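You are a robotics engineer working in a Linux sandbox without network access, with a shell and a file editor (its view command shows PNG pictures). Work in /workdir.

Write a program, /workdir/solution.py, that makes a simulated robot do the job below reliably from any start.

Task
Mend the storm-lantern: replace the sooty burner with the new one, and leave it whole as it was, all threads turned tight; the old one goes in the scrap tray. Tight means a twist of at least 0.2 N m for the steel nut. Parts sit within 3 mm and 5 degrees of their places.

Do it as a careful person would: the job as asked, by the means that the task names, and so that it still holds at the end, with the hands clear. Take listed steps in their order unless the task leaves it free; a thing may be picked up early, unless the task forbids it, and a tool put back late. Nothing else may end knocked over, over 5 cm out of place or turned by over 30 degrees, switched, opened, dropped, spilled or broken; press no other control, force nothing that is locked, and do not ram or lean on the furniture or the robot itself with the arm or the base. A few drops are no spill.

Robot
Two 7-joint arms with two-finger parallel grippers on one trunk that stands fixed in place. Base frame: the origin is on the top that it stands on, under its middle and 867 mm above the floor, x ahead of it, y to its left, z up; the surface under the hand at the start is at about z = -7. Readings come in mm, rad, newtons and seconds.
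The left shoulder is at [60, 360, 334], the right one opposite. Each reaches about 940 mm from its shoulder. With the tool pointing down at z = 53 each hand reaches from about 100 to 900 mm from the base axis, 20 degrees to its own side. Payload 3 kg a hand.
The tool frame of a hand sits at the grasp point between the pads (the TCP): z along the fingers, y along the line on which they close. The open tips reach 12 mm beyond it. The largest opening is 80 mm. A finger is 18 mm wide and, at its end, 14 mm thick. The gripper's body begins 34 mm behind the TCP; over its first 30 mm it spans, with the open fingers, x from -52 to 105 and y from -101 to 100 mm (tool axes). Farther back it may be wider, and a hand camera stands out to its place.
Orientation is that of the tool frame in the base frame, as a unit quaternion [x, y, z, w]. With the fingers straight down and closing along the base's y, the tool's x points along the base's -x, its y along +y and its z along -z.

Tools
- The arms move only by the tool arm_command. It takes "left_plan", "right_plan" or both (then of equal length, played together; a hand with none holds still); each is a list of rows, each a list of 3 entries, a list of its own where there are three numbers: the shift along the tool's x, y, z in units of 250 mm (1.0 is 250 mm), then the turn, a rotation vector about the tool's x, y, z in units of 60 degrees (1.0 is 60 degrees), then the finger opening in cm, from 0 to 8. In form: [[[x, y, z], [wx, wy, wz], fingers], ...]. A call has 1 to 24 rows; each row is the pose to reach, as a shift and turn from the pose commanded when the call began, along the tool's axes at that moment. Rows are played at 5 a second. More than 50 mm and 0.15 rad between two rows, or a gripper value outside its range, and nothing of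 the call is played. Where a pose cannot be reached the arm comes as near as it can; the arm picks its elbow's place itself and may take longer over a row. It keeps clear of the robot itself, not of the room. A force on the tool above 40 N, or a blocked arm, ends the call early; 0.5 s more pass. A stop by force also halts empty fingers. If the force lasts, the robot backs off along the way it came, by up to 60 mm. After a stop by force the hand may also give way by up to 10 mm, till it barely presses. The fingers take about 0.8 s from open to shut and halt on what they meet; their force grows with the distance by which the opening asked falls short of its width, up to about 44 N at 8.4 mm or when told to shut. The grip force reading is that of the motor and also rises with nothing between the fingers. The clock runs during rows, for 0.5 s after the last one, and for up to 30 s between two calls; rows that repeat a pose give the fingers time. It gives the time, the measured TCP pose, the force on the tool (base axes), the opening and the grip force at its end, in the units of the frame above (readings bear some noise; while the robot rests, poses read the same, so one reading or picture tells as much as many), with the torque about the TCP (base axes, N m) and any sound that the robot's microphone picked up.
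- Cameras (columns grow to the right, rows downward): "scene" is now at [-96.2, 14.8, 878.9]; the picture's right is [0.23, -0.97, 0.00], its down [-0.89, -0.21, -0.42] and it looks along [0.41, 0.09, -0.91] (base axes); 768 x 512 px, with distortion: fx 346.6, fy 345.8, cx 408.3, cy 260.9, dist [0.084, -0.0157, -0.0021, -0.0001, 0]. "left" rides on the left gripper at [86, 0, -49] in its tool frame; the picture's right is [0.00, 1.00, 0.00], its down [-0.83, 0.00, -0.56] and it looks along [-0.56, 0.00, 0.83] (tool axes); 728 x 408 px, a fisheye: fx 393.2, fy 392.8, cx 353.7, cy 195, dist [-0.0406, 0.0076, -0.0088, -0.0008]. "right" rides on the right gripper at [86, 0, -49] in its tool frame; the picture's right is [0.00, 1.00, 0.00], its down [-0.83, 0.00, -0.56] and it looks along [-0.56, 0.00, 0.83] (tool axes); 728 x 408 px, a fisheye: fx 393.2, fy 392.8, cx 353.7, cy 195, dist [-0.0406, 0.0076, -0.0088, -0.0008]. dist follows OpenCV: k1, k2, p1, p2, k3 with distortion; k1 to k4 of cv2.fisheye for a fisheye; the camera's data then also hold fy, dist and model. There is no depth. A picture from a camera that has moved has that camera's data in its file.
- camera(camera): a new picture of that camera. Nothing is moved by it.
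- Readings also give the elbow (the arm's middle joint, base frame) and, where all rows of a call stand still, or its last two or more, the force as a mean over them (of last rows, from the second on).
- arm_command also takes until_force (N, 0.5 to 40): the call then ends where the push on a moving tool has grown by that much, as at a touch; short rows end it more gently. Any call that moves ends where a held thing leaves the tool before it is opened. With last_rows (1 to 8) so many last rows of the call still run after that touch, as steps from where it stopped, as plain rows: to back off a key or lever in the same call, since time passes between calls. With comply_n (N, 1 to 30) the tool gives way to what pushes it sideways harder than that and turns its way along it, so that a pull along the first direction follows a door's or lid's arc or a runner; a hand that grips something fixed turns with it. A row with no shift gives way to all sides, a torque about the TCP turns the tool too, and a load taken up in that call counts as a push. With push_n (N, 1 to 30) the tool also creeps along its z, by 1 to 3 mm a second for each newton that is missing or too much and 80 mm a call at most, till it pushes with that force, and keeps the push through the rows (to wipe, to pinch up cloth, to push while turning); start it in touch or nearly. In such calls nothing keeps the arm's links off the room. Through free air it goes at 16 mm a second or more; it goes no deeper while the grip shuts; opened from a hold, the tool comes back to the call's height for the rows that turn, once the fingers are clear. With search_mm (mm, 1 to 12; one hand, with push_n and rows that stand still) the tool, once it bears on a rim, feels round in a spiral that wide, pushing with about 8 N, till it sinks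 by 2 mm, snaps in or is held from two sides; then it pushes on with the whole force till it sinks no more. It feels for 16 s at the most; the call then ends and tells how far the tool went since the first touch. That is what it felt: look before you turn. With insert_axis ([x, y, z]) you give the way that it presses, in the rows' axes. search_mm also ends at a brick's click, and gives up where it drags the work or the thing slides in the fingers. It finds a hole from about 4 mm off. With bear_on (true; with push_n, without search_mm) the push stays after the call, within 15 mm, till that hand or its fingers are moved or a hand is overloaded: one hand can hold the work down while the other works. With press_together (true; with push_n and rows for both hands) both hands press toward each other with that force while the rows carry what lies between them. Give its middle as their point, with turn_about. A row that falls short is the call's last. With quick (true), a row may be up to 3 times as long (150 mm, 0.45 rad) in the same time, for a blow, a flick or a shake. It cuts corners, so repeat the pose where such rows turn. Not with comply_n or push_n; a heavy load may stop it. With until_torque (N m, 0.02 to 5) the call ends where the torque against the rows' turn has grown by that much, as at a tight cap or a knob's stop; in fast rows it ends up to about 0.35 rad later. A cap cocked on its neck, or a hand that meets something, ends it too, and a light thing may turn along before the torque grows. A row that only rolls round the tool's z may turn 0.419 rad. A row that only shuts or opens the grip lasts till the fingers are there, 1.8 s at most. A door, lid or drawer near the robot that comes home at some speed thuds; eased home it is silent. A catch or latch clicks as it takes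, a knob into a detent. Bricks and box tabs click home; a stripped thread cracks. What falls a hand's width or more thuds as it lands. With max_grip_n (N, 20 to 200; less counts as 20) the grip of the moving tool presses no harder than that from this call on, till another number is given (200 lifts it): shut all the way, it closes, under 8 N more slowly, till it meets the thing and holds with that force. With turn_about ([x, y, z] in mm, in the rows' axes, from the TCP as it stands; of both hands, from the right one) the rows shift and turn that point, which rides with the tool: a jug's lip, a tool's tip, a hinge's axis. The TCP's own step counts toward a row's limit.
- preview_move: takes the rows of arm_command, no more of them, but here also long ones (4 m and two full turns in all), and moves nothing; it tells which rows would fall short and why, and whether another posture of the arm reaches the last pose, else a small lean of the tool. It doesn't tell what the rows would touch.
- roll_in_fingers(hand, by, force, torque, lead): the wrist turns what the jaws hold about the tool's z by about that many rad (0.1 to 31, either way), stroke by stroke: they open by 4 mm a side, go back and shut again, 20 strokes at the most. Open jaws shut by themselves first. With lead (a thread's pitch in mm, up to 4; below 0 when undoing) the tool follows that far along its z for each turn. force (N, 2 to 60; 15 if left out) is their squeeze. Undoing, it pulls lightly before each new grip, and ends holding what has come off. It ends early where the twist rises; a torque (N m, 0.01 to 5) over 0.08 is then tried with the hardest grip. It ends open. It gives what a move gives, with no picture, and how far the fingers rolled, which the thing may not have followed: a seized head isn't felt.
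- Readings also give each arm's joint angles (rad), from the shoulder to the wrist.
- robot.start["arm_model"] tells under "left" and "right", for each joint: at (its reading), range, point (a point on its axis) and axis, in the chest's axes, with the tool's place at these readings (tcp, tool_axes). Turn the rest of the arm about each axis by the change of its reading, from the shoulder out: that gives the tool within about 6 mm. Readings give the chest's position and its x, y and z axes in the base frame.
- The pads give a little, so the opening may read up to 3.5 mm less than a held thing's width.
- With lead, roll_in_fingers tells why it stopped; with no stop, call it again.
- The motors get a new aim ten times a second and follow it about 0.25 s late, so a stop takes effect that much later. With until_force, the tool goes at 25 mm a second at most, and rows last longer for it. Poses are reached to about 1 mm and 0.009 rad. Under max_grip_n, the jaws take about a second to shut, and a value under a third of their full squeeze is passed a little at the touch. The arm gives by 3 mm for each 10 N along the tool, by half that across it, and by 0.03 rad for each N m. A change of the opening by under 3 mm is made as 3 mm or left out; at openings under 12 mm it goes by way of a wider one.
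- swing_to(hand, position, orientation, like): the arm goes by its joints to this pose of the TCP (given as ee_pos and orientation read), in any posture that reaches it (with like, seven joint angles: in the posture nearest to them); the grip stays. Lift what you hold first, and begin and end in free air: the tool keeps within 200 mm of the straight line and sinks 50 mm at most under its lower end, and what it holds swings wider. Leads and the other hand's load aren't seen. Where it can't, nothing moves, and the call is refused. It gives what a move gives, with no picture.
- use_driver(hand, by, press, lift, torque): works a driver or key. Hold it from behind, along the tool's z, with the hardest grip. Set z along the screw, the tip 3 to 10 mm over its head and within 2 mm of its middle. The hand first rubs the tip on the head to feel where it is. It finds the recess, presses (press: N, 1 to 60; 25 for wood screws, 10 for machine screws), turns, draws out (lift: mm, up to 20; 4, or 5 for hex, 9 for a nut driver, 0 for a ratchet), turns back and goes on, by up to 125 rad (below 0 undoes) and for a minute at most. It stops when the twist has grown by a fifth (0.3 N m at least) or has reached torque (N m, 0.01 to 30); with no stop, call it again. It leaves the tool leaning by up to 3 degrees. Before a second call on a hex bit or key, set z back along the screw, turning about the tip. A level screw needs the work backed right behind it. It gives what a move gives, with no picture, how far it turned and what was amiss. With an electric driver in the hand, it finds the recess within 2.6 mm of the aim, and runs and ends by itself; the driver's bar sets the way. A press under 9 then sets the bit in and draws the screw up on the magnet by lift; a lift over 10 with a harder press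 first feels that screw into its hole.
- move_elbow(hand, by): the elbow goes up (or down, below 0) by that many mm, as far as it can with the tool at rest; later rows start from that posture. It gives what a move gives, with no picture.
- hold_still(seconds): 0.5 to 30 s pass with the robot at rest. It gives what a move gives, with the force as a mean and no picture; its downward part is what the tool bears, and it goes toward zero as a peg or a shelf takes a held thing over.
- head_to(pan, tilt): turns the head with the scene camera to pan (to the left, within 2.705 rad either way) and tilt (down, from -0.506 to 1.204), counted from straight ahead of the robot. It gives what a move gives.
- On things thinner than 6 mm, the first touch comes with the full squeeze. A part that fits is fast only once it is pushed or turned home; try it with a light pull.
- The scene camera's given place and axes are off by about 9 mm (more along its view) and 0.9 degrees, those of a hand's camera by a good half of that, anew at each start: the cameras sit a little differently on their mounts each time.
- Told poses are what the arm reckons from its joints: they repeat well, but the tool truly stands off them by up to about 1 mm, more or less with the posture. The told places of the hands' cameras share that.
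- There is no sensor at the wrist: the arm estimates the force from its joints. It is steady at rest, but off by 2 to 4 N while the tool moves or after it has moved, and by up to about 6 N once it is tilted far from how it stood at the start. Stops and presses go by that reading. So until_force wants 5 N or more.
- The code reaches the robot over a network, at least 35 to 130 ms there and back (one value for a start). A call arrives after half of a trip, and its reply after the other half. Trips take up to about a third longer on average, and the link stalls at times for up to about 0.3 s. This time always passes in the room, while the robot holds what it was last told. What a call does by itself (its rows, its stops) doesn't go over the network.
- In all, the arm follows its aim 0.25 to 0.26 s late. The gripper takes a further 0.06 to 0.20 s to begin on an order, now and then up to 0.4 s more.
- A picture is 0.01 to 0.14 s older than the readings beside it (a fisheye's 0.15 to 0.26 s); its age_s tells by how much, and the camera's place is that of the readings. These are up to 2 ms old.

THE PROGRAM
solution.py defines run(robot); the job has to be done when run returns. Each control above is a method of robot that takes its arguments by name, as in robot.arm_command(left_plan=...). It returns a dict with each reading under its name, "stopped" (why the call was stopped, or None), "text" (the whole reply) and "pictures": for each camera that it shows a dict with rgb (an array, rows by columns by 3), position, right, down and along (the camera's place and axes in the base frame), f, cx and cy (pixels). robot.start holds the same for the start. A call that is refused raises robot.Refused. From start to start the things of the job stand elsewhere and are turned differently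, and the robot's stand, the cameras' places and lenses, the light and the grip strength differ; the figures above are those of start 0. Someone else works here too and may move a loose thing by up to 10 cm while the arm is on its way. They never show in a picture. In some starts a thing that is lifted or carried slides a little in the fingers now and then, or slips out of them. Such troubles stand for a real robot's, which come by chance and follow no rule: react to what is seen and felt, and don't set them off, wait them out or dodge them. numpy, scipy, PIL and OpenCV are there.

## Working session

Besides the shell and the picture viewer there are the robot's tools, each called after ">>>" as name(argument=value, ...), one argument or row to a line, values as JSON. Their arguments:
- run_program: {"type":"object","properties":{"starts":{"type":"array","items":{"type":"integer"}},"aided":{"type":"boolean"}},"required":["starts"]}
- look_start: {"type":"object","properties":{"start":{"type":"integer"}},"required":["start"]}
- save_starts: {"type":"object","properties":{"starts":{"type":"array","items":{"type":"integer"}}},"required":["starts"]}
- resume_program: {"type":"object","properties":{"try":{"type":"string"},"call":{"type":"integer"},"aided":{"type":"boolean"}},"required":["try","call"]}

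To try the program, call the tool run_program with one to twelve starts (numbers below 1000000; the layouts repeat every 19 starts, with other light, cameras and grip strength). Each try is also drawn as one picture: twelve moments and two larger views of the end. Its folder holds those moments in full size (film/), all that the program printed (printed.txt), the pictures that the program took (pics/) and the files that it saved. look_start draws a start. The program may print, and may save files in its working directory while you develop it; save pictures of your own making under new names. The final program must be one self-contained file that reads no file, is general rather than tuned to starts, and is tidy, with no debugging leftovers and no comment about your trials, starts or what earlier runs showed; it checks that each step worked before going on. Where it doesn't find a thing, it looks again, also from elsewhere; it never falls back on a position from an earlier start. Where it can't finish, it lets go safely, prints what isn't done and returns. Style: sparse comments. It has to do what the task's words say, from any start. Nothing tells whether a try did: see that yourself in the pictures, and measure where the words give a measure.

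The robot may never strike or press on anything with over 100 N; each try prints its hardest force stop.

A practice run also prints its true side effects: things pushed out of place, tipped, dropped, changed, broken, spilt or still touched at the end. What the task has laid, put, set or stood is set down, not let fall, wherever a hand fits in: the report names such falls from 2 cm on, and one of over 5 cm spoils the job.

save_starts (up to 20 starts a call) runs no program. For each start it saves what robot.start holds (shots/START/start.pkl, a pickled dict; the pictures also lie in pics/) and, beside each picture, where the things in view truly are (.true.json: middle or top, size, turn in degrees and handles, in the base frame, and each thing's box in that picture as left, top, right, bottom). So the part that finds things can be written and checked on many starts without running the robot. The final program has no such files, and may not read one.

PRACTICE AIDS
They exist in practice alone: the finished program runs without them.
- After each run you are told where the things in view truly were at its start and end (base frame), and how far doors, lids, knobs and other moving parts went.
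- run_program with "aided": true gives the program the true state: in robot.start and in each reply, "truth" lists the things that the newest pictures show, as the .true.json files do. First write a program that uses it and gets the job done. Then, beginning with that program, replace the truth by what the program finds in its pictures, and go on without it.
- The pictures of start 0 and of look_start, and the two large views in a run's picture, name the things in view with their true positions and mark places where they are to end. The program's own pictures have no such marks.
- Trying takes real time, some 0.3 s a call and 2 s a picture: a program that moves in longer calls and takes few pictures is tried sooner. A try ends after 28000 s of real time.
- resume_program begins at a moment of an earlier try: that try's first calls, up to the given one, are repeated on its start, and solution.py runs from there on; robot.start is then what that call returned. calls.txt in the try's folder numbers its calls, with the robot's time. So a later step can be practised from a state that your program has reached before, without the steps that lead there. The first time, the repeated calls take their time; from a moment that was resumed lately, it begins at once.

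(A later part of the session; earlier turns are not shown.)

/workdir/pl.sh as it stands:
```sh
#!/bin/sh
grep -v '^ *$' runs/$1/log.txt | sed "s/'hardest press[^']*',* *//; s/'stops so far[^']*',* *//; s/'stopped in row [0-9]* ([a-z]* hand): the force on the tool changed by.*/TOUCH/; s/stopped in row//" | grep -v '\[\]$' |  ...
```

```bash
cd /workdir && wc -l src/*.py && ls && ls dev && cat dev/sm.sh && cat build.sh
```

```text
  254 src/a_geom.py
  360 src/b_vision.py
  228 src/c_arm.py
  705 src/d_job.py
 1547 total
__pycache__
build.sh
crop.py
dev
lm.py
mont.py
pics
pl.sh
runs
shots
solution.py
src
start0
summ.py
v
bench_0.pkl
bench_1.pkl
bench_10.pkl
bench_11.pkl
bench_12.pkl
bench_15.pkl
bench_16.pkl
bench_17.pkl
bench_2.pkl
bench_3.pkl
bench_4.pkl
bench_5.pkl
bench_6.pkl
bench_7.pkl
bench_8.pkl
bench_9.pkl
col.py
col2.py
ctx.sh
dbg.py
dims.pkl
dims.py
e1.py
e2.py
e3.py
e4.py
e5.py
e6.py
e7.py
e8.py
ed.py
fault.py
fitdims.py
hook.py
lib0.py
lib1.py
mk.sh
mock.py
plan1.py
rp.py
sh.py
sm.sh
smoke.py
src_016
src_019
src_020
t1.py
t10.py
t11.py
t12.py
t13.py
t2.py
t20.py
t21.py
t22.py
t23.py
t24.py
t3.py
t4.py
t5.py
t6.py
t7.py
t8.py
t9.py
vis0.py
#!/bin/bash
cd /workdir
for d in runs/$1_start*; do r=${d#runs/}; echo "== $r"; ./pl.sh $r ${2:-170} | grep -E 'Trying|Stopped|leant|blocked|preview|review #|thud|Traceback|Error|REFUSED|sound|out of its' | uniq | head -${3:-14}; done
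#!/bin/sh
cd /workdir; cat src/a_geom.py src/b_vision.py src/c_arm.py src/d_job.py "$@" > solution.py; python -m py_compile solution.py
```

```bash
cd /workdir && cat src/a_geom.py
```

```text
"""Mend the storm-lantern: open it, swap the sooty burner for the new one, close it tight.

Lengths are in mm, angles in degrees, poses are 4 x 4 matrices.
"""
from contextlib import suppress
from functools import partial
from itertools import groupby, product
from operator import itemgetter

import cv2
import numpy as np
from numpy.linalg import inv, norm
from scipy.ndimage import binary_erosion, gaussian_filter1d, maximum_filter1d
from scipy.spatial import ConvexHull
from scipy.spatial.distance import cdist
from scipy.spatial.transform import Rotation

UP = np.array([0., 0., 1.])
FIRST = itemgetter(0)


class Setback(Exception):
    """A step went wrong in a way that another try may put right."""


class Failure(Exception):
    """The job cannot be finished."""


# ---------------------------------------------------------------- geometry

def frame(place=(0, 0, 0), turn=(0, 0, 0)):
    pose = np.eye(4)
    pose[:3, :3] = cv2.Rodrigues(np.radians(np.array(turn, float)))[0]
    pose[:3, 3] = place
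    return pose


def carry(pose, points):
    return np.asarray(points, float) @ pose[:3, :3].T + pose[:3, 3]


def raised(pose, height):
    return frame(UP * height) @ pose


def backed(pose, distance):
    return pose @ frame(-UP * distance)


def turned(pose, angle):
    """The pose turned about the vertical through its own origin."""
    return frame(pose[:3, 3], UP * angle) @ frame(-pose[:3, 3]) @ pose


def hand_pose(place, yaw=0, pitch=0):
    """Fingers down; a positive pitch lifts the camera's side of the hand."""
    return frame(place, UP * yaw) @ frame(turn=(0, 180 + pitch, 0))


def unit(v):
    return v / (norm(v, axis=-1, keepdims=True) + 1e-12)


def bearing(v):
    return np.degrees(np.arctan2(v[1], v[0]))


def wrap(angle, span=360):
    return (angle + span / 2) % span - span / 2


def swing(a, b):
    """The shortest turn that takes direction a to direction b."""
    axis = np.cross(a, b)
    return unit(axis) * bearing((a @ b, norm(axis)))


def rotvec(pose):
    return Rotation.from_matrix(pose[:3, :3]).as_rotvec(degrees=True)


def apart(a, b):
    """Distance and angle between two poses."""
    return norm(a[:3, 3] - b[:3, 3]), norm(rotvec(inv(a) @ b))


# ---------------------------------------------------------------- shapes

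class Solid:
    """A convex piece; its paint names the kind of edge that it shows in a picture."""

    def __init__(self, paint, points, corners=None):
        self.paint, self.points = paint, np.array(points, float)
        corners = self.points if corners is None else corners
        self.middle = self.points.mean(0)
        self.size = norm(self.points - self.middle, axis=1).max()
        opaque = paint not in ('glass', 'bore') and np.ptp(corners, axis=0).min() > 0.01
        self.faces = np.unique(ConvexHull(corners).equations.round(4), axis=0) if opaque else None
        rng = np.random.default_rng(0)
        a, b = rng.choice(corners, (2, int(3 * self.size)))
        self.cloud = np.r_[corners, a + (b - a) * rng.random((len(a), 1))]

    def cut(self, points, eye):
        """Which of the points it hides from the eye, and which it stands behind."""
        hit, front = np.zeros((2, len(points)), bool)
        if self.faces is None:
            return hit, front
        rays = unit(eye - points)
        off = self.middle - points
        near = (off ** 2).sum(1) - (off * rays).sum(1) ** 2 < self.size ** 2
        if near.any():
            slope = rays[near] @ self.faces[:, :3].T
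            t = -(points[near] @ self.faces[:, :3].T + self.faces[:, 3]) / (slope + 1e-12)
            leave = np.where(slope > 0, t, 1e9).min(1)
            hit[near] = np.where(slope < 0, t, -1e9).max(1) < leave - 0.05
            front[near] = leave > 0.4
        return hit & front, hit & ~front


def lathe(paint, *profile, x=0.):
    a = np.radians(np.arange(0, 360, 5))
    rings = np.array([np.c_[x + r * np.cos(a), r * np.sin(a), z + 0 * a] for r, z in profile])
    return Solid(paint, rings.reshape(-1, 3), rings[:, ::3].reshape(-1, 3))


def box(paint, xs, ys, zs):
    return Solid(paint, [(x, y, z) for x in xs for y in ys for z in zs])


def prism(paint, xs, *section):
    return Solid(paint, [(x, y, z) for x in xs for y, z in section])


def burner(paint, wick):
    return [lathe(paint, (16.5, 10), (16.5, 26.65)), lathe(paint, (8.3, 0), (8.3, 10)),
            lathe(paint, (16.9, 26.65), (14.8, 30), (10.9, 35.5), (5.6, 39)), lathe(wick, (4, 39), (4, 46))]


POSTS = (55, -55)
THREAD = 6  # turns of 1 mm that a nut makes on its post
TANK = [lathe('red', (68.8, 0), (70.9, 8), (71.8, 18), (71.3, 28), (63.5, 39.2)), lathe(None, (32, 39.2), (32, 49)),
        lathe('brass', (34.3, 57.8)), lathe('hollow', (31, 57.8)), lathe('dark', (10.5, 49.05)),
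        *[lathe('post', (3, 39.2), (3, 184.5), (2, 185.5), x=x) for x in POSTS],
        *[lathe('steel', (7.5, 154.3), (7.5, 159.3), x=x) for x in POSTS]]
HOOD = [box('red', (-69, 69), (-26.7, 26.7), (8.1, 14)), lathe('red', (32.8, 0), (32.8, 14)),
        lathe('red', (17, 14), (17, 34)), lathe('red', (22.1, 35.9), (16, 38.9), (8, 43)),
        *[lathe('hole', (4.15, 14.05), x=x) for x in POSTS]]
NUT = [lathe('steel', (13.5, 4), (13.5, 15)), lathe('face', (13.5, 15.02)), lathe('dark', (3.1, 15.05)),
       lathe(None, (7, 0), (7, 5))]
CHIMNEY = [lathe('glass', (27.9, 0), (27.9, 110)), lathe('bore', (25.1, 0), (25.1, 110)), lathe('rim', (27.9, 110))]
TRAY = [box('blue', (-48, 48), (-38, 38), (1, 4)),
        *[box('blue', (46.5 * s, 49.2 * s), (-39.2, 39.2), (0, 21.5)) for s in (1, -1)],
        *[box('blue', (-49.2, 49.2), (36.5 * s, 39.2 * s), (0, 21.5)) for s in (1, -1)]]
BOARD = box(None, (-88, 88), (-310, 310), (-9, 0)).points
FINGER = [box('white', (8.75,), (9.41, 14.49), (-5, 10.08)), box('dark', (-8.75, 8.75), (0.07, 9.41), (-5, 9.93)),
          prism('white', (9.5,), (14.77, -5), (28.08, -25), (18.18, -25), (9.41, -5)),
          box(None, (-8, 8), (9, 13), (-5, 10)), prism(None, (-9, 9), (0, -6), (14, -6), (0, -25), (26, -25))]


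class Body:
    """Solids at a pose in the frame of what carries them; without a base, in the room."""

    def __init__(self, solids, pose, base=None, height=0.):
        self.solids, self.pose, self.base, self.height = solids, pose, base, height

    @property
    def world(self):
        return world_of(self.base) @ self.pose

    @property
    def centre(self):
        return carry(self.world, UP * self.height)

    def attach(self, base):
        self.pose, self.base = inv(world_of(base)) @ self.world, base

    def nudge(self, step):
        pivot = carry(self.pose, UP * self.height)
        self.pose = frame(pivot + step[:3], step[3:]) @ frame(-pivot) @ self.pose


def world_of(base):
    return np.eye(4) if base is None else base.world


class Thing(Body):
    """A thing of the job; a round one can rest at any of the given tilts."""

    def __init__(self, name, solids, height=0., tilts=None):
        super().__init__(solids, None, None, height)
        self.name, self.round, self.tilts, self.lost = name, bool(tilts), tilts or (0,), True
        self.paint, self.cloud = solids[0].paint, np.concatenate([solid.cloud for solid in solids])
        self.radius, self.top = norm(self.cloud[:, :2], axis=1).max(), self.cloud[:, 2].max()

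    @property
    def points(self):
        return carry(self.world, self.cloud)

    @property
    def bulk(self):
        return carry(self.world, self.solids[0].middle)

    @property
    def tilt(self):
        return norm(swing(UP, self.world[:3, 2]))

    def resting(self, tilt, yaw):
        """Its pose on a level top, with its bulk over the origin."""
        pose = frame(turn=UP * yaw) @ frame(turn=(0, tilt, 0))
        pose[:3, 3] = -np.r_[carry(pose, self.solids[0].middle)[:2], carry(pose, self.cloud)[:, 2].min()]
        return pose

    def spread(self, shift, rise):
        """How far a fit may move it while it rests."""
        lying = 25 < self.tilt < 155
        return shift, shift, rise, .01 + 2 * lying, .01 + 2 * lying, 2 * shift if lying or not self.round else .01


class Part(Thing):
    """A part of the lantern. It is gripped at `height` from straight above, else at `waist`;
    it comes to rest at `seat` on its `home` and is free of it `depth` higher."""

    def __init__(self, name, solids, home, seat, depth, height, waist, width, gap, squeeze=30, tilts=None):
        super().__init__(name, solids, height, tilts)
        self.home, self.seat, self.depth, self.waist = home, frame(seat), depth, waist
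        self.width, self.gap, self.squeeze = width, gap, squeeze

    @property
    def goal(self):
        return self.home.world @ self.seat

    @property
    def seated(self):
        off = (self.world - self.goal)[:3, 3]
        return norm(off[:2]) < 4 and -9 < off[2] < 4.5 and self.tilt < 6


class Nut(Part):
    """A nut; its seat is the start of the thread, and `turns` tells how far down that it is."""

    def __init__(self, home, x):
        super().__init__('nut', NUT, home, (x, 0, 165.5 + THREAD), 14, 15.5, 15.5, 26, 36, tilts=(0, 90, 180))
        self.turns = THREAD

    @property
    def sunk(self):
        return np.clip((self.seat - self.pose)[2, 3], 0, THREAD)

    def wind(self, turns):
        self.turns += turns
        self.pose = raised(self.seat, -np.clip(self.turns, 0, THREAD))
```

```bash
cd /workdir && cat src/b_vision.py
```

```text
# ---------------------------------------------------------------- vision

# Weights of the relative step in red, green and blue from outside to inside, and of any step.
CUES = {'red': (1, -1, 0, 0), 'brass': (0, 1, -1, .15), 'blue': (-1, 0, 1, 0), 'rim': (-3, 0, 4, 0),
        'dark': (-.33, -.33, -.33, 0), 'white': (.2, .3, .5, 0), 'hollow': (0, -1, 0, 0), 'soot': (-2, 2, -1, 0),
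        **dict.fromkeys(('steel', 'face', 'post', 'hole'), (0, 0, 0, 1))}
# Mean and spread of log red/green, log green/blue and log brightness, counted from the table's wood.
TINTS = {'red': ((.62, -.27, -.6), (.25, .2, 1)), 'brass': ((.08, .42, -.3), (.12, .22, 1)),
         'blue': ((-.46, -.53, -.5), (.2, .2, 1)), 'steel': ((-.2, -.32, 0), (.09, .12, .6)),
         'glass': ((-.14, -.18, 0), (.06, .1, .4)), 'soot': ((-.13, -.23, -1.15), (.15, .2, .5))}
HUE = (1, -.3, .09)  # this mix of the three cancels the wood's grain
CELL = 4
GRID = np.stack(np.meshgrid(np.arange(60., 600, CELL), np.arange(-720., 720, CELL), indexing='ij'), -1)
ON_ROBOT = (GRID[..., 0] < 145) & (np.abs(np.abs(GRID[..., 1]) - 360) < 105)
COARSE, FINE = (12, 9, 7, 5, 4, 3, 2, 1.5, 1.2, 1.2), (4, 3, 2, 1.5, 1.2, 1.2)


class View:
    """A picture from a hand's camera."""

    def __init__(self, picture, tool, camera, opening):
        self.lens, self.tool, self.camera = picture, tool, camera
        self.rgb = cv2.GaussianBlur(picture['rgb'].astype(np.float32), (0, 0), 0.6)
        self.hand = [Body(FINGER, tool @ np.diag([1, s, 1, 1]) @ frame((0, opening / 2, 0))) for s in (1, -1)]

    @property
    def pose(self):
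        return self.tool @ self.camera.pose

    def project(self, points):
        p, lens = carry(inv(self.pose), points), self.lens
        r = np.hypot(p[..., 0], p[..., 1]) + 1e-9
        t = np.minimum(np.arctan2(r, p[..., 2]), 1.3)
        scale = t * np.polyval([*lens['dist'][3::-1], 1], t * t) / r
        return p[..., :2] * scale[..., None] * (lens['f'], lens['fy']) + (lens['cx'], lens['cy'])

    def sees(self, uv):
        return ((uv > 3) & (uv < np.array(self.rgb.shape[1::-1]) - 4)).all(-1)

    def tones(self, hidden=()):
        """Colours in the terms of TINTS; NaN where the hand or a hidden body is."""
        log = np.log(cv2.GaussianBlur(self.rgb, (0, 0), 1) + 8)
        tones = np.dstack([log[..., 0] - log[..., 1], log[..., 1] - log[..., 2], log.mean(2)])
        woody = (np.abs(tones[..., :2] - (.24, .36)) < (.15, .22)).all(2)
        if woody.any():
            tones -= np.median(tones[woody], axis=0)
        mask = np.zeros(tones.shape[:2], np.uint8)
        for body in [*self.hand, *hidden]:
            for solid in body.solids:
                uv = self.project(carry(body.world, solid.points))
                if self.sees(uv).any():
                    cv2.fillConvexPoly(mask, cv2.convexHull(uv.astype(np.int32)), 1)
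        tones[morph(mask, cv2.MORPH_DILATE, 7)] = np.nan
        return tones

    def flatten(self, image, z):
        """The image laid on GRID at that height; NaN outside the picture."""
        uv = self.project(np.dstack([GRID, np.full(GRID.shape[:2], z)]))
        return np.where(self.sees(uv), sample(image, uv), np.nan)


def disc(radius):
    return cv2.getStructuringElement(cv2.MORPH_ELLIPSE, (2 * radius + 1,) * 2)


def morph(mask, how, radius):
    return cv2.morphologyEx(mask.astype(np.uint8), how, disc(radius)) > 0


def cells(points):
    """The columns and rows of GRID that lie under the points."""
    return (points[..., 1::-1] - GRID[0, 0, ::-1]) / CELL


def footprints(things):
    mask = np.zeros(GRID.shape[:2], np.uint8)
    for thing in things:
        cv2.fillConvexPoly(mask, cv2.convexHull(cells(thing.points).round().astype(np.int32)), 1)
    return mask > 0


def sample(image, uv):
    return cv2.remap(np.asarray(image, np.float32), uv.astype(np.float32), None, cv2.INTER_LINEAR,
                     borderMode=cv2.BORDER_REPLICATE)


def outline(view, body, scene):
    """Visible points on the body's silhouettes, with their pixels, outward normals and paints."""
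    world, eye = body.world, view.pose[:3, 3]
    own_eye = carry(inv(world), eye)
    pieces = [(np.zeros((0, 3)), np.zeros((0, 3)), np.zeros(0, str))]
    for solid in body.solids:
        ahead, rays = unit(solid.middle - own_eye), solid.points - own_eye
        if solid.paint is None or (rays @ ahead).min() < 5:
            continue
        across = unit(np.cross(ahead, (.3, .5, .8)))
        flat = np.c_[rays @ across, rays @ np.cross(ahead, across)] / (rays @ ahead)[:, None] * view.lens['f']
        rim = cv2.convexHull(flat.astype(np.float32), returnPoints=False).ravel()
        rim = np.r_[rim, rim[0]]
        arc = np.r_[0, np.cumsum(norm(np.diff(flat[rim], axis=0), axis=1))]
        count = int(np.clip(arc[-1] / 4, 10, 120))
        at = np.interp((np.arange(count) + .5) / count * arc[-1], arc, np.arange(len(arc)))
        a, b = solid.points[rim[at.astype(int)]], solid.points[rim[at.astype(int) + 1]]
        pieces.append((a + (b - a) * (at % 1)[:, None], unit(b - a), np.full(count, solid.paint)))
    own, along, paint = (np.concatenate(x) for x in zip(*pieces))
    points = carry(world, own)
    uv = view.project(points)
    shown = view.sees(uv) & ((paint != 'bore') | (np.abs(along[:, 2]) > .9))
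    for other in [*scene, *view.hand] if shown.any() else ():
        back = inv(other.world)
        theirs, their_eye = carry(back, points), carry(back, eye)
        for solid in other.solids:
            hidden, backed = solid.cut(theirs, their_eye)
            shown &= ~hidden & ~(backed & (paint == str(solid.paint)))
    tangent = unit(view.project(carry(world, own + 0.1 * along)) - uv)
    normal = tangent[:, ::-1] * (1, -1) * np.linalg.det(world)
    return points[shown], uv[shown], normal[shown], paint[shown]


def nearest_edges(view, uv, normal, paint, slack):
    """For each outline pixel: how far along its normal a fitting edge lies, and a weight from 0 to 1."""
    if not len(uv):
        return np.zeros((2, 0))
    steps = np.arange(-2.5 * slack - 4, 2.5 * slack + 4.01, 0.5)
    line = uv[:, None] + normal[:, None] * steps[:, None]
    tangent = normal[:, None, ::-1] * (-1, 1)
    profile = sum(sample(view.rgb, line + k * tangent) for k in (-1.2, 0, 1.2)) / 3
    behind = gaussian_filter1d(profile, 10, axis=1) + 12
    change = -6 * gaussian_filter1d(profile, 1.2, axis=1, order=1) / behind
    cue = np.array([CUES.get(p, (0, 0, 0, 0)) for p in paint])
    edge = (change * cue[:, None, :3]).sum(2) + cue[:, 3:] * np.sqrt((change ** 2).mean(2))
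    if 'soot' in paint:  # in front of the blue tray
        edge = np.maximum(edge, change @ (1, 0, -1.5))
    if 'glass' in paint:  # glass only draws the colour behind it a little toward grey
        edge += 3 * (change * unit((82, 82, 77) / behind - 1)).sum(2) * ~cue.any(1)[:, None]
        edge /= 1 + (maximum_filter1d(norm(change * behind, axis=2), 9) / 65) ** 6
    edge = np.maximum(edge, 0)
    before, here, after, steps = edge[:, :-2], edge[:, 1:-1], edge[:, 2:], steps[1:-1]
    weight = ((here >= before) & (here > after)) * here ** 2 / (here ** 2 + .15 ** 2) * np.exp(-.5 * (steps / slack) ** 2)
    offset = steps + .25 * np.clip((after - before) / np.maximum(2 * here - before - after, 1e-9), -1, 1)
    best = np.arange(len(uv)), weight.argmax(1)
    return offset[best], weight[best]


def fit(views, free, scene, slacks=FINE):
    """Move the free bodies, each within its spread (3 shifts, 3 turns), till outlines and edges agree."""
    spread = np.concatenate(list(free.values())).astype(float)
    moved = np.zeros(len(spread))
    for slack in slacks:
        stiffness, pull = np.diag(spread ** -2), -moved / spread ** 2
        for view in views:
            for body in [*scene, *view.hand]:
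                movers = [(6 * k, b) for k, b in enumerate(free) if b in (body, body.base, view.camera)]
                if not movers:
                    continue
                points, uv, normal, paint = outline(view, body, scene)
                offset, weight = nearest_edges(view, uv, normal, paint, slack)
                slope = ((view.project(points[:, None] + .1 * np.eye(3)) - uv[:, None]) * normal[:, None]).sum(2) / .1
                jacobian = np.zeros((len(points), len(spread)))
                for k, mover in movers:
                    if mover is view.camera:
                        axes, pivot = -view.tool[:3, :3], view.pose[:3, 3]
                    else:
                        axes, pivot = world_of(mover.base)[:3, :3], mover.centre
                    jacobian[:, k:k + 6] = np.c_[slope @ axes, np.radians(np.cross(points - pivot, slope) @ axes)]
                weighted = jacobian.T * weight / max(slack, 3) ** 2
                stiffness += weighted @ jacobian
                pull += weighted @ offset
        step = np.linalg.solve(stiffness, pull)
        moved += step
        for body, own_step in zip(free, step.reshape(-1, 6)):
            body.nudge(own_step)


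def match(views, thing, scene, slack=1.5):
    """The share of the outline of a thing, and of what it carries, that the pictures confirm."""
    bodies = [thing] + [body for body in scene if body.base is thing]
    weights = np.concatenate([nearest_edges(view, *outline(view, body, scene)[1:], slack)[1]
                              for view in views for body in bodies])
    return weights.sum() / (len(weights) + 5)


def in_sight(views, thing, scene):
    """How many points of the thing's outline nothing hides."""
    return sum(len(outline(view, thing, scene)[0]) for view in views)


def track(views, thing, spread, scene):
    """Fit one thing, anew from poses close by while its outline is in doubt; give its match."""
    rng, start, best = np.random.default_rng(0), thing.pose, (-1, None)
    for k in range(14 if thing.paint == 'glass' else 6):
        thing.pose = start if k < 2 else best[1]
        thing.nudge((k > 1) * .6 * np.minimum(spread, 4) * rng.normal(size=6))
        fit(views, {thing: spread}, scene, COARSE if k == 1 else FINE)
        score = match(views, thing, scene)
        if score > best[0] + .02:
            best = score, thing.pose
        if k and best[0] > .45 and thing.paint != 'glass':
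            break
    score, thing.pose = best
    return score


def top_view(views, images, z):
    layers = np.array([view.flatten(image, z) for view, image in zip(views, images)])
    return np.nansum(layers, axis=0) / (np.isfinite(layers).sum(0) + .2)


def contrast(layer, points, rim=3):
    """At each cell: the layer's mean in the footprint of the points, less its mean on a rim round it."""
    corners = np.round(points[:, 1::-1] / CELL).astype(np.int32)
    half = int(np.abs(corners).max()) + rim
    inside = cv2.fillConvexPoly(np.zeros((2 * half + 1,) * 2), cv2.convexHull(corners + half), 1)
    outside = cv2.dilate(inside, disc(rim)) - inside
    return cv2.filter2D(layer, -1, inside / inside.sum() - outside / outside.sum(), borderType=cv2.BORDER_CONSTANT)


def likeness(tones, paint):
    if paint == 'glass':
        return np.clip(tones @ (-5, -5, -1.5), -1, 1.5) * (np.abs(tones) < (.3, .4, .8)).all(2)
    mean, spread = TINTS[paint]
    return np.exp(-.5 * (((tones - mean) / spread) ** 2).sum(2))


def sightings(views, thing, scene, bench):
    """Places where the thing's colour stands out, best first, each as the poses it may have there."""
    images = [likeness(view.tones(), thing.paint) for view in views]
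    poses = [thing.resting(tilt, yaw) for tilt in thing.tilts
             for yaw in (range(0, 180, 15) if not thing.round else range(0, 360, 30) if tilt % 180 else (0,))]
    shape = np.concatenate([carry(frame() if body is thing else body.pose, solid.points) for body in scene
                            for solid in body.solids if thing in (body, body.base) and solid.paint == thing.paint])
    scores, layers = np.zeros((len(poses), *GRID.shape[:2])), {}
    ground = bench.level(GRID, scene[1:] if isinstance(thing, Part) else ())
    for score, pose in zip(scores, poses):
        points = carry(pose, shape)
        storeys = [points[chosen] for chosen in (points[:, 2] < 100, points[:, 2] >= 100) if chosen.any()]
        for storey in storeys:
            z = round(storey[:, 2].mean(), -1)
            if z not in layers:
                layers[z] = top_view(views, images, ground + z)
            score += contrast(layers[z], storey) / len(storeys)
    scores *= bench.likely ** 2
    least = max(0.1, 0.4 * scores.max())
    for _ in range(5):
        i, j = np.unravel_index(scores.argmax(), scores.shape)[1:]
        here = scores[:, i, j]
        if here.max() < least:
            return
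        place = frame((*GRID[i, j], ground[i, j]))
        yield [place @ pose for pose, score in zip(poses, here) if score > (.5 if thing.round else .9) * here.max()]
        scores[:, norm(GRID - GRID[i, j], axis=2) < 1.5 * thing.radius + 15] = 0


def askew(views, thing, scene):
    """Try a part in poses in which it leans on something; these score less than level ones."""
    poses, centred = [thing.pose], frame(-thing.solids[0].middle)
    if thing.round and thing.paint != 'glass':
        poses += [frame(thing.bulk, UP * yaw) @ frame(turn=(0, tilt, 0)) @ centred
                  for tilt in (30, 70, 110, 150) for yaw in range(0, 360, 45)]
    for thing.pose in poses:
        fit(views, {thing: (5, 5, 2, 20, 20, 20)}, scene, COARSE)
        yield match(views, thing, scene) - .12


def find(views, thing, others, bench, dismissed=()):
    """Set the thing where the pictures show it best, and tell how well they do."""
    scene, last, loose = [thing, *others], thing.pose, isinstance(thing, Part)
    taken = [*dismissed, *(other.bulk for other in others if loose and isinstance(other, Part))]

    def rate(pose):
        thing.pose = pose
        return match(views, thing, scene, 4)

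    def refine(pose):
        thing.pose = pose
        fit(views, {thing: thing.spread(15, 4)}, scene, COARSE)
        score = match(views, thing, scene)
        if score > .2:
            score = track(views, thing, thing.spread(4, 1), scene)
        return weigh(score)

    def weigh(score):
        vacant = all(norm(thing.bulk - place) > 22 for place in taken)
        far = last is not None and norm((last - thing.pose)[:2, 3]) > 200
        likely = sample(bench.likely, cells(thing.bulk)[None, None]).item()
        return vacant * score * min(likely, .7 if far else 1), thing.pose

    seeds = [] if last is None else [last, thing.goal] if loose else [last]
    for poses in sightings(views, thing, scene, bench):
        seeds += sorted(poses, key=rate)[-3:] + poses[:thing.round]
    score, thing.pose = max([(0, last), *map(refine, seeds)], key=FIRST)
    if loose and .2 < score < .6 and len(views) == 1:
        score, thing.pose = max((score, thing.pose), *map(weigh, askew(views, thing, scene)), key=FIRST)
    return score


class Bench:
    """The table: where the work board lies, what is bare wood, and where other things may stand."""

    def __init__(self):
        self.board, self.top, self.table, self.clutter = frame(), 0., 0., np.zeros((0, 3))
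        self.bare, self.likely = ~ON_ROBOT, 1. * ~ON_ROBOT

    def chart(self, views, scene, lantern):
        self.top = lantern.world[2, 3]
        self.table = self.top + BOARD[0, 2]
        tones = [view.tones(scene) for view in views]
        odd = [morph(morph((np.abs(t @ HUE) > .06) | (np.abs(t[..., 1]) > .2) | (t[..., 2] < -.9), cv2.MORPH_OPEN, 1),
                     cv2.MORPH_CLOSE, 8) + 0 * t[..., 0] for t in tones]
        self.fit_board(views, [np.where(o[..., None] == 0, t, np.nan) for t, o in zip(tones, odd)], scene)

        def wood_behind(z):
            return np.any([view.flatten(image, z) < .5 for view, image in zip(views, odd)], axis=0)

        redness = top_view(views, [np.clip(t @ (1, -.4, 0), -.06, .06) for t in tones], self.table)
        other_wood = cv2.medianBlur(redness.astype(np.float32), 5) > .031
        known = morph(ON_ROBOT | footprints(scene), cv2.MORPH_DILATE, 5)
        taken = morph((other_wood | ~wood_behind(self.table)) & ~known, cv2.MORPH_OPEN, 2)
        taken[-3:] = taken[:, :4] = taken[:, -4:] = True
        self.bare = ~taken & ~ON_ROBOT
        beyond, heights = self.overhang(GRID), self.table + np.arange(10, 400, 30)
        self.likely = np.where(self.bare & (beyond < 150), 1, .7) * ~ON_ROBOT
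        layers = [taken, taken, taken & (beyond > 0)]
        for z in heights[3:]:
            above = morph(layers[-1], cv2.MORPH_DILATE, 3) & morph(taken, cv2.MORPH_DILATE, 6)
            layers.append(above & ~wood_behind(z))
        solid = np.array(layers)[:, ::4, ::4]
        solid[heights < 220] |= ((np.abs(beyond - 170) < 12) & (GRID[..., 0] > 300))[::4, ::4]  # glass shows no colour
        k, i, j = np.nonzero(solid & ~binary_erosion(solid, border_value=1))
        self.clutter = np.c_[GRID[4 * i, 4 * j], heights[k]]

    def fit_board(self, views, tones, scene):
        """The board is yellower than the table and has a thin shadow round it."""
        yellow = top_view(views, [-np.clip(t @ HUE, -.035, .025) for t in tones], self.top)
        light = top_view(views, [t[..., 2] - cv2.GaussianBlur(t[..., 2], (25, 25), 8) for t in tones], self.top)
        turns, scores = [frame(turn=UP * yaw) for yaw in range(-40, 41)], []
        for turn in turns:
            score = contrast(yellow, carry(turn, BOARD), 8) + .3 * contrast(light, carry(turn, BOARD), 1)
            for thing in (thing for thing in scene if not isinstance(thing, Part)):
                score[(np.abs((thing.centre[:2] - GRID) @ turn[:2, :2]) > BOARD[-1, :2] - 30).any(2)] *= .6
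            scores.append(score)
        k, i, j = np.unravel_index(np.argmax(scores), np.shape(scores))
        self.board = frame((*GRID[i, j], self.top)) @ turns[k]

    def overhang(self, xy):
        return (np.abs((xy - self.board[:2, 3]) @ self.board[:2, :2]) - BOARD[-1, :2]).max(-1)

    def level(self, xy, things=()):
        """The height of the wood, or of one of the things where a part can come to lie on it."""
        z = np.where(self.overhang(xy) < 0, self.top, self.table)
        for pose, deck in ((thing.world, solid) for thing in things if not thing.round for solid in thing.solids[:2]):
            off = (xy - carry(pose, deck.middle)[:2]) @ pose[:2, :2] / np.ptp(deck.points, axis=0)[:2]
            z = np.where(norm(off, 4, axis=-1) < .5, np.maximum(z, carry(pose, deck.points)[:, 2].max()), z)
        return z

    def room(self, things):
        """For each cell, the distance to anything but bare wood."""
        return CELL * cv2.distanceTransform((self.bare & ~footprints(things)).astype(np.uint8), cv2.DIST_L2, 5)
```

```bash
cd /workdir && cat src/c_arm.py
```

```text
# ---------------------------------------------------------------- arms

# The hand as blocks in the tool's frame: middle, half size, corner radius. The first is a finger.
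HAND = np.array([(0, 7.25, -12, 9.5, 7.25, 22.5, 0), (0, 0, -44, 23, 101, 10, 8), (0, 0, -82, 32, 103, 28, 15),
                 (-38, 0, -64, 14, 17, 19, 0), (86, 0, -54, 20, 16, 24, 0), (50, 0, -70, 30, 9, 15, 0),
                 (0, 0, -123, 45, 45, 13, 45), (0, 0, -215, 90, 90, 80, 90)])
CORNERS = np.concatenate([block[:3] + block[3:6] * list(product((-1, 1), repeat=3)) for block in HAND])
# The wrist and forearm as rows of balls: distance up the forearm, sideways spread, radius.
LINKS = (0, 85, 66), (90, 70, 62), (180, 40, 65)
# The robot's two pedestals and its mast.
TRUNK = np.concatenate([lathe(None, *((r, z) for z in range(0, 450, 25))).points[::4] + (x, y, 0)
                        for x, y, r in ((60, 360, 68), (60, -360, 68), (0, 0, 40))])


def hand_gaps(pose, opening, points, blocks=HAND):
    """The distance from each block of the hand to the nearest of the points."""
    local = carry(inv(pose), points)
    local = np.r_[local[(np.abs(local[:, :2]) < 170).all(1) & (local[:, 2] < 150)], [(0, 0, 500)]]
    local = np.repeat(local[None], len(blocks), 0)
    local[0, :, 1] = np.abs(local[0, :, 1]) - opening / 2 - .665 * np.clip(-5 - local[0, :, 2], 0, 20)
    out = np.abs(local - blocks[:, None, :3]) - blocks[:, None, 3:6]
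    side = norm(np.maximum(out[..., :2] + blocks[:, None, 6:], 0), axis=2) - blocks[:, 6:]
    return np.hypot(np.maximum(side, 0), np.maximum(out[..., 2], 0)).min(1)


def laden(points):
    """The hand's blocks and one more round the points of its load."""
    return np.r_[HAND, [(*(points.max(0) + points.min(0)) / 2, *np.ptp(points, axis=0) / 2, 0)]]


class Arm:
    def __init__(self, robot, side):
        self.robot, self.side, self.sign = robot, side, 1 if side == 'left' else -1
        self.shoulder = np.array([60., 360 * self.sign, 334])
        self.rest, self.parked = hand_pose((380, 770 * self.sign, 450), 40 * self.sign), False
        self.read(robot.start)
        self.aim, self.gap, self.load, self.grasp = self.world, 80, None, None
        self.target, self.refused = self.rest, []
        picture = robot.start['pictures'][side]
        told = frame(picture['position'], rotvec(np.array([picture[k] for k in ('right', 'down', 'along')]).T))
        self.camera = Body([], inv(self.world) @ told, self)

    def read(self, reply):
        turn = Rotation.from_quat(reply[self.side + '_orientation']).as_rotvec(degrees=True)
        self.world = frame(reply[self.side + '_ee_pos'], turn)
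        self.opening, self.joints = reply[self.side + '_grip_width'], reply[self.side + '_joint angles']
        self.twist, self.elbow = reply[self.side + '_ft_torque'][2], reply[self.side + '_elbow'] - self.shoulder

    def posture(self, pose):
        """With the elbow up: the wrist's centre from the shoulder, the forearm's way, the way on to the hand."""
        axis = pose[:3, 2]
        wrist = pose[:3, 3] - 207 * axis - self.shoulder
        offset = outward = unit(wrist * (1, 1, 0))
        for _ in range(3):
            centre = wrist - 88 * offset
            span = norm(centre)
            dip = np.arccos(min((span ** 2 + 47624) / (785.6 * span), 1)) + .21 - np.arcsin(centre[2] / span)
            forearm = unit(centre * (1, 1, 0)) * np.cos(dip) - UP * np.sin(dip)
            offset = unit(forearm + outward - axis * (axis @ (forearm + outward)))
        return centre, forearm, offset

    def strain(self, pose):
        """How awkward the pose is; infinite where it is out of reach."""
        centre, forearm, offset = self.posture(pose)
        span, roll = norm(centre), wrap(bearing(-offset @ pose[:3, :2]) + 45 * self.sign)
        across = unit(np.array([-centre[1], centre[0], 0]))
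        kinked = pose[:3, 2] @ np.cross(across, forearm) < .4 * abs(pose[:3, 2] @ across) - .15
        cramped = norm(pose[:2, 3] - self.shoulder[:2] * (1, -1)) < max(215 - pose[2, 3] / 6, 180)
        fold = 209 - np.hypot(norm(centre[:2]), max(centre[2], 0))
        if kinked or cramped or fold > 0 or span > 712 or abs(roll) > 148:
            return np.inf
        return ((span - 450) / 240) ** 4 + 10 * np.exp(fold / 20) + (roll / 150) ** 4 + 6 * norm(pose[:2, 2])

    def link_gap(self, pose, points):
        centre, forearm, offset = self.posture(pose)
        sides = np.outer((-1, 0, 1), np.cross(pose[:3, 2], offset))
        return min(cdist(self.shoulder + centre - up * forearm + spread * sides, points).min(initial=1e3) - radius
                   for up, spread, radius in LINKS)

    def polar(self, pose):
        lean, out = swing(-UP, pose[:3, 2]), pose[:3, 3] - self.shoulder
        yaw, middle = bearing(-(frame(turn=-lean) @ pose)[:3, 0]), bearing(out) - 45 * self.sign
        return np.array([norm(out[:2]), bearing(out), pose[2, 3], *lean[:2], middle + wrap(yaw - middle)])

    def path(self, start, *goals, step=45, turn=8):
        """Poses that lead round the arm's own base and keep the wrist within its range."""
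        poses = []
        for a, b in zip((start,) + goals, goals):
            first, last, farthest = self.polar(a), self.polar(b), max(a[0, 3], b[0, 3], 400)
            count, excess = 1, 1
            while excess >= 1:
                count = int(np.ceil(count * excess))
                leg = [a]
                for radius, azimuth, z, *lean, yaw in np.linspace(first, last, count + 1)[1:]:
                    x, y, _ = carry(frame(self.shoulder, UP * azimuth), (radius, 0, 0))
                    leg.append(frame((min(x, farthest), y, z), (*lean, 0)) @ hand_pose((0, 0, 0), yaw))
                excess = (np.array([apart(p, q) for p, q in zip(leg, leg[1:])]) / (step, turn)).max() - 1e-6
            poses += leg[1:]
        return poses

    def plan(self, poses):
        moves = [inv(self.aim) @ pose for pose in poses]
        return {self.side + '_plan': [[(m[:3, 3] / 250).tolist(), (rotvec(m) / 60).tolist(), self.gap / 10] for m in moves]}

    def can_reach(self, *goals):
        try:
            reply = self.robot.preview_move(**self.plan(self.path(self.aim, *goals, step=180, turn=45)))
        except self.robot.Refused:
            return False
        return 'fall short' not in reply['text']

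    def refuse(self, trouble):
        self.refused.append(self.target)
        raise Setback(trouble)

    def play(self, poses, **options):
        """Run through the poses; tell whether an expected touch ended it."""
        for k in range(0, len(poses), 24):
            rows = poses[k:k + 24]
            reply = self.robot.arm_command(**self.plan(rows), **options)
            self.read(reply)
            trouble = reply['stopped'] or ('a pose was out of reach' if 'out of reach' in reply['text'] else '')
            touched = 'as much as was asked' in trouble
            if touched:
                way = unit(rows[-1][:3, 3] - self.aim[:3, 3])
                self.aim = frame(way * (way @ (self.world - rows[-1])[:3, 3])) @ rows[-1]
            else:
                self.aim = self.world if trouble else rows[-1]
            if self.load and self.opening < self.load.width - 5:
                raise Setback(f'the {self.load.name} left the fingers')
            if touched:
                return True
            if trouble:
                self.refuse(trouble)
        return False

    def move(self, *goals, step=45, turn=8, **options):
        return self.play(self.path(self.aim, *goals, step=step, turn=turn) + [goals[-1]], **options)

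    def repose(self, pose, like):
        """Go to a pose close by, in the posture nearest to these joint angles."""
        with suppress(self.robot.Refused):
            reply = self.robot.swing_to(hand=self.side, position=pose[:3, 3].tolist(), like=[float(q) for q in like],
                                        orientation=Rotation.from_matrix(pose[:3, :3]).as_quat().tolist())
            self.read(reply)
            self.aim = self.world if reply['stopped'] else pose

    def straighten(self, leeway):
        """Bring the elbow back over the line from the shoulder to the wrist."""
        out = unit(self.posture(self.aim)[0] * (1, 1, 0))
        if abs(self.joints[2]) > leeway:
            if self.strain(raised(self.aim, 30)) < np.inf:
                self.move(raised(self.aim, 30))
            for stages in range(int(abs(self.joints[2]) / .9) + 1, 0, -1):
                like = np.array(self.joints)
                like[[0, 2]] += ((-self.sign * np.radians(bearing(out)), 0) - like[[0, 2]]) / stages
                self.repose(self.aim, like)
        if abs(self.joints[2]) > .9 and abs(np.cross(out, self.elbow)[2]) > 130:
            self.refuse('the arm would have to twist')

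    def draw_back(self):
        """Go straight back and up, away from the tall things at the far side of the table."""
        shift = np.array([min(380 - self.aim[0, 3], 0), 0, max(450 - self.aim[2, 3], 0)])
        self.play([frame(shift * k / 12) @ self.aim for k in range(1, 13)])

    def tuck(self):
        """Turn the shoulder out of the other arm's way."""
        self.repose(self.rest, (.6, -.5, -1.25, 1.9, -.45, 1.45, .2))
        self.parked = True

    def creep(self, goal, step=5):
        """A slow move on which nothing should be met."""
        start = self.aim
        if self.move(goal, step=step, until_force=12):
            self.move(start, step=10)
            self.refuse('the hand met something')

    def settle(self, goal):
        """Come down to a pose in steps, taking out the error that the joints' friction leaves."""
        for height in (6, 3, 0):
            self.move(raised(goal, height))
            error = (self.world - self.aim)[:3, 3]
            self.aim = frame(error) @ self.aim
            if norm(error[:2]) < .3:
                break

    def revolve(self, angle, rise=0., turn=23.8):
        """Turn about the vertical through the grasp point."""
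        count = int(abs(angle) / (turn if self.aim[2, 2] < -.9999 else min(turn, 8))) + 1
        poses = [raised(turned(self.aim, angle * k / count), rise * k / count) for k in range(1, count + 1)]
        self.play(poses + poses[-1:])

    def fingers(self, gap, **options):
        self.gap = gap
        self.play([self.aim] * 2, **options)

    def grip(self, part, squeeze=None):
        gap = self.gap
        self.fingers(part.width - 14, max_grip_n=squeeze or part.squeeze)
        if not -3.5 < self.opening - part.width < (16 if part.lost else 3.5):
            self.fingers(gap)
            raise Setback(f'the fingers did not close on the {part.name}')

    def hold(self, part):
        part.attach(self)
        if part.round:
            part.pose = part.pose @ frame(turn=UP * (bearing(part.pose[1]) - 90))
        part.pose[1, 3] = 0
        self.load, self.grasp = part, part.pose

    def let_go(self, home):
        part, self.load = self.load, None
        part.attach(home)
        self.fingers(float(np.clip(self.opening + 8, part.gap, 80)))

    def recover(self):
        """After a setback: give up a load that is gone, and let go of what isn't a load."""
        if self.load and self.opening < self.load.width - 5:
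            self.load.lost = True
            self.let_go(None)
        if self.load is None and self.gap < self.opening - 3:
            self.fingers(min(self.opening + 10, 80))
            self.move(backed(self.aim, 36), step=15)

    def snap(self):
        return View(self.robot.camera(camera=self.side)['pictures'][self.side], self.world, self.camera, self.opening)
```

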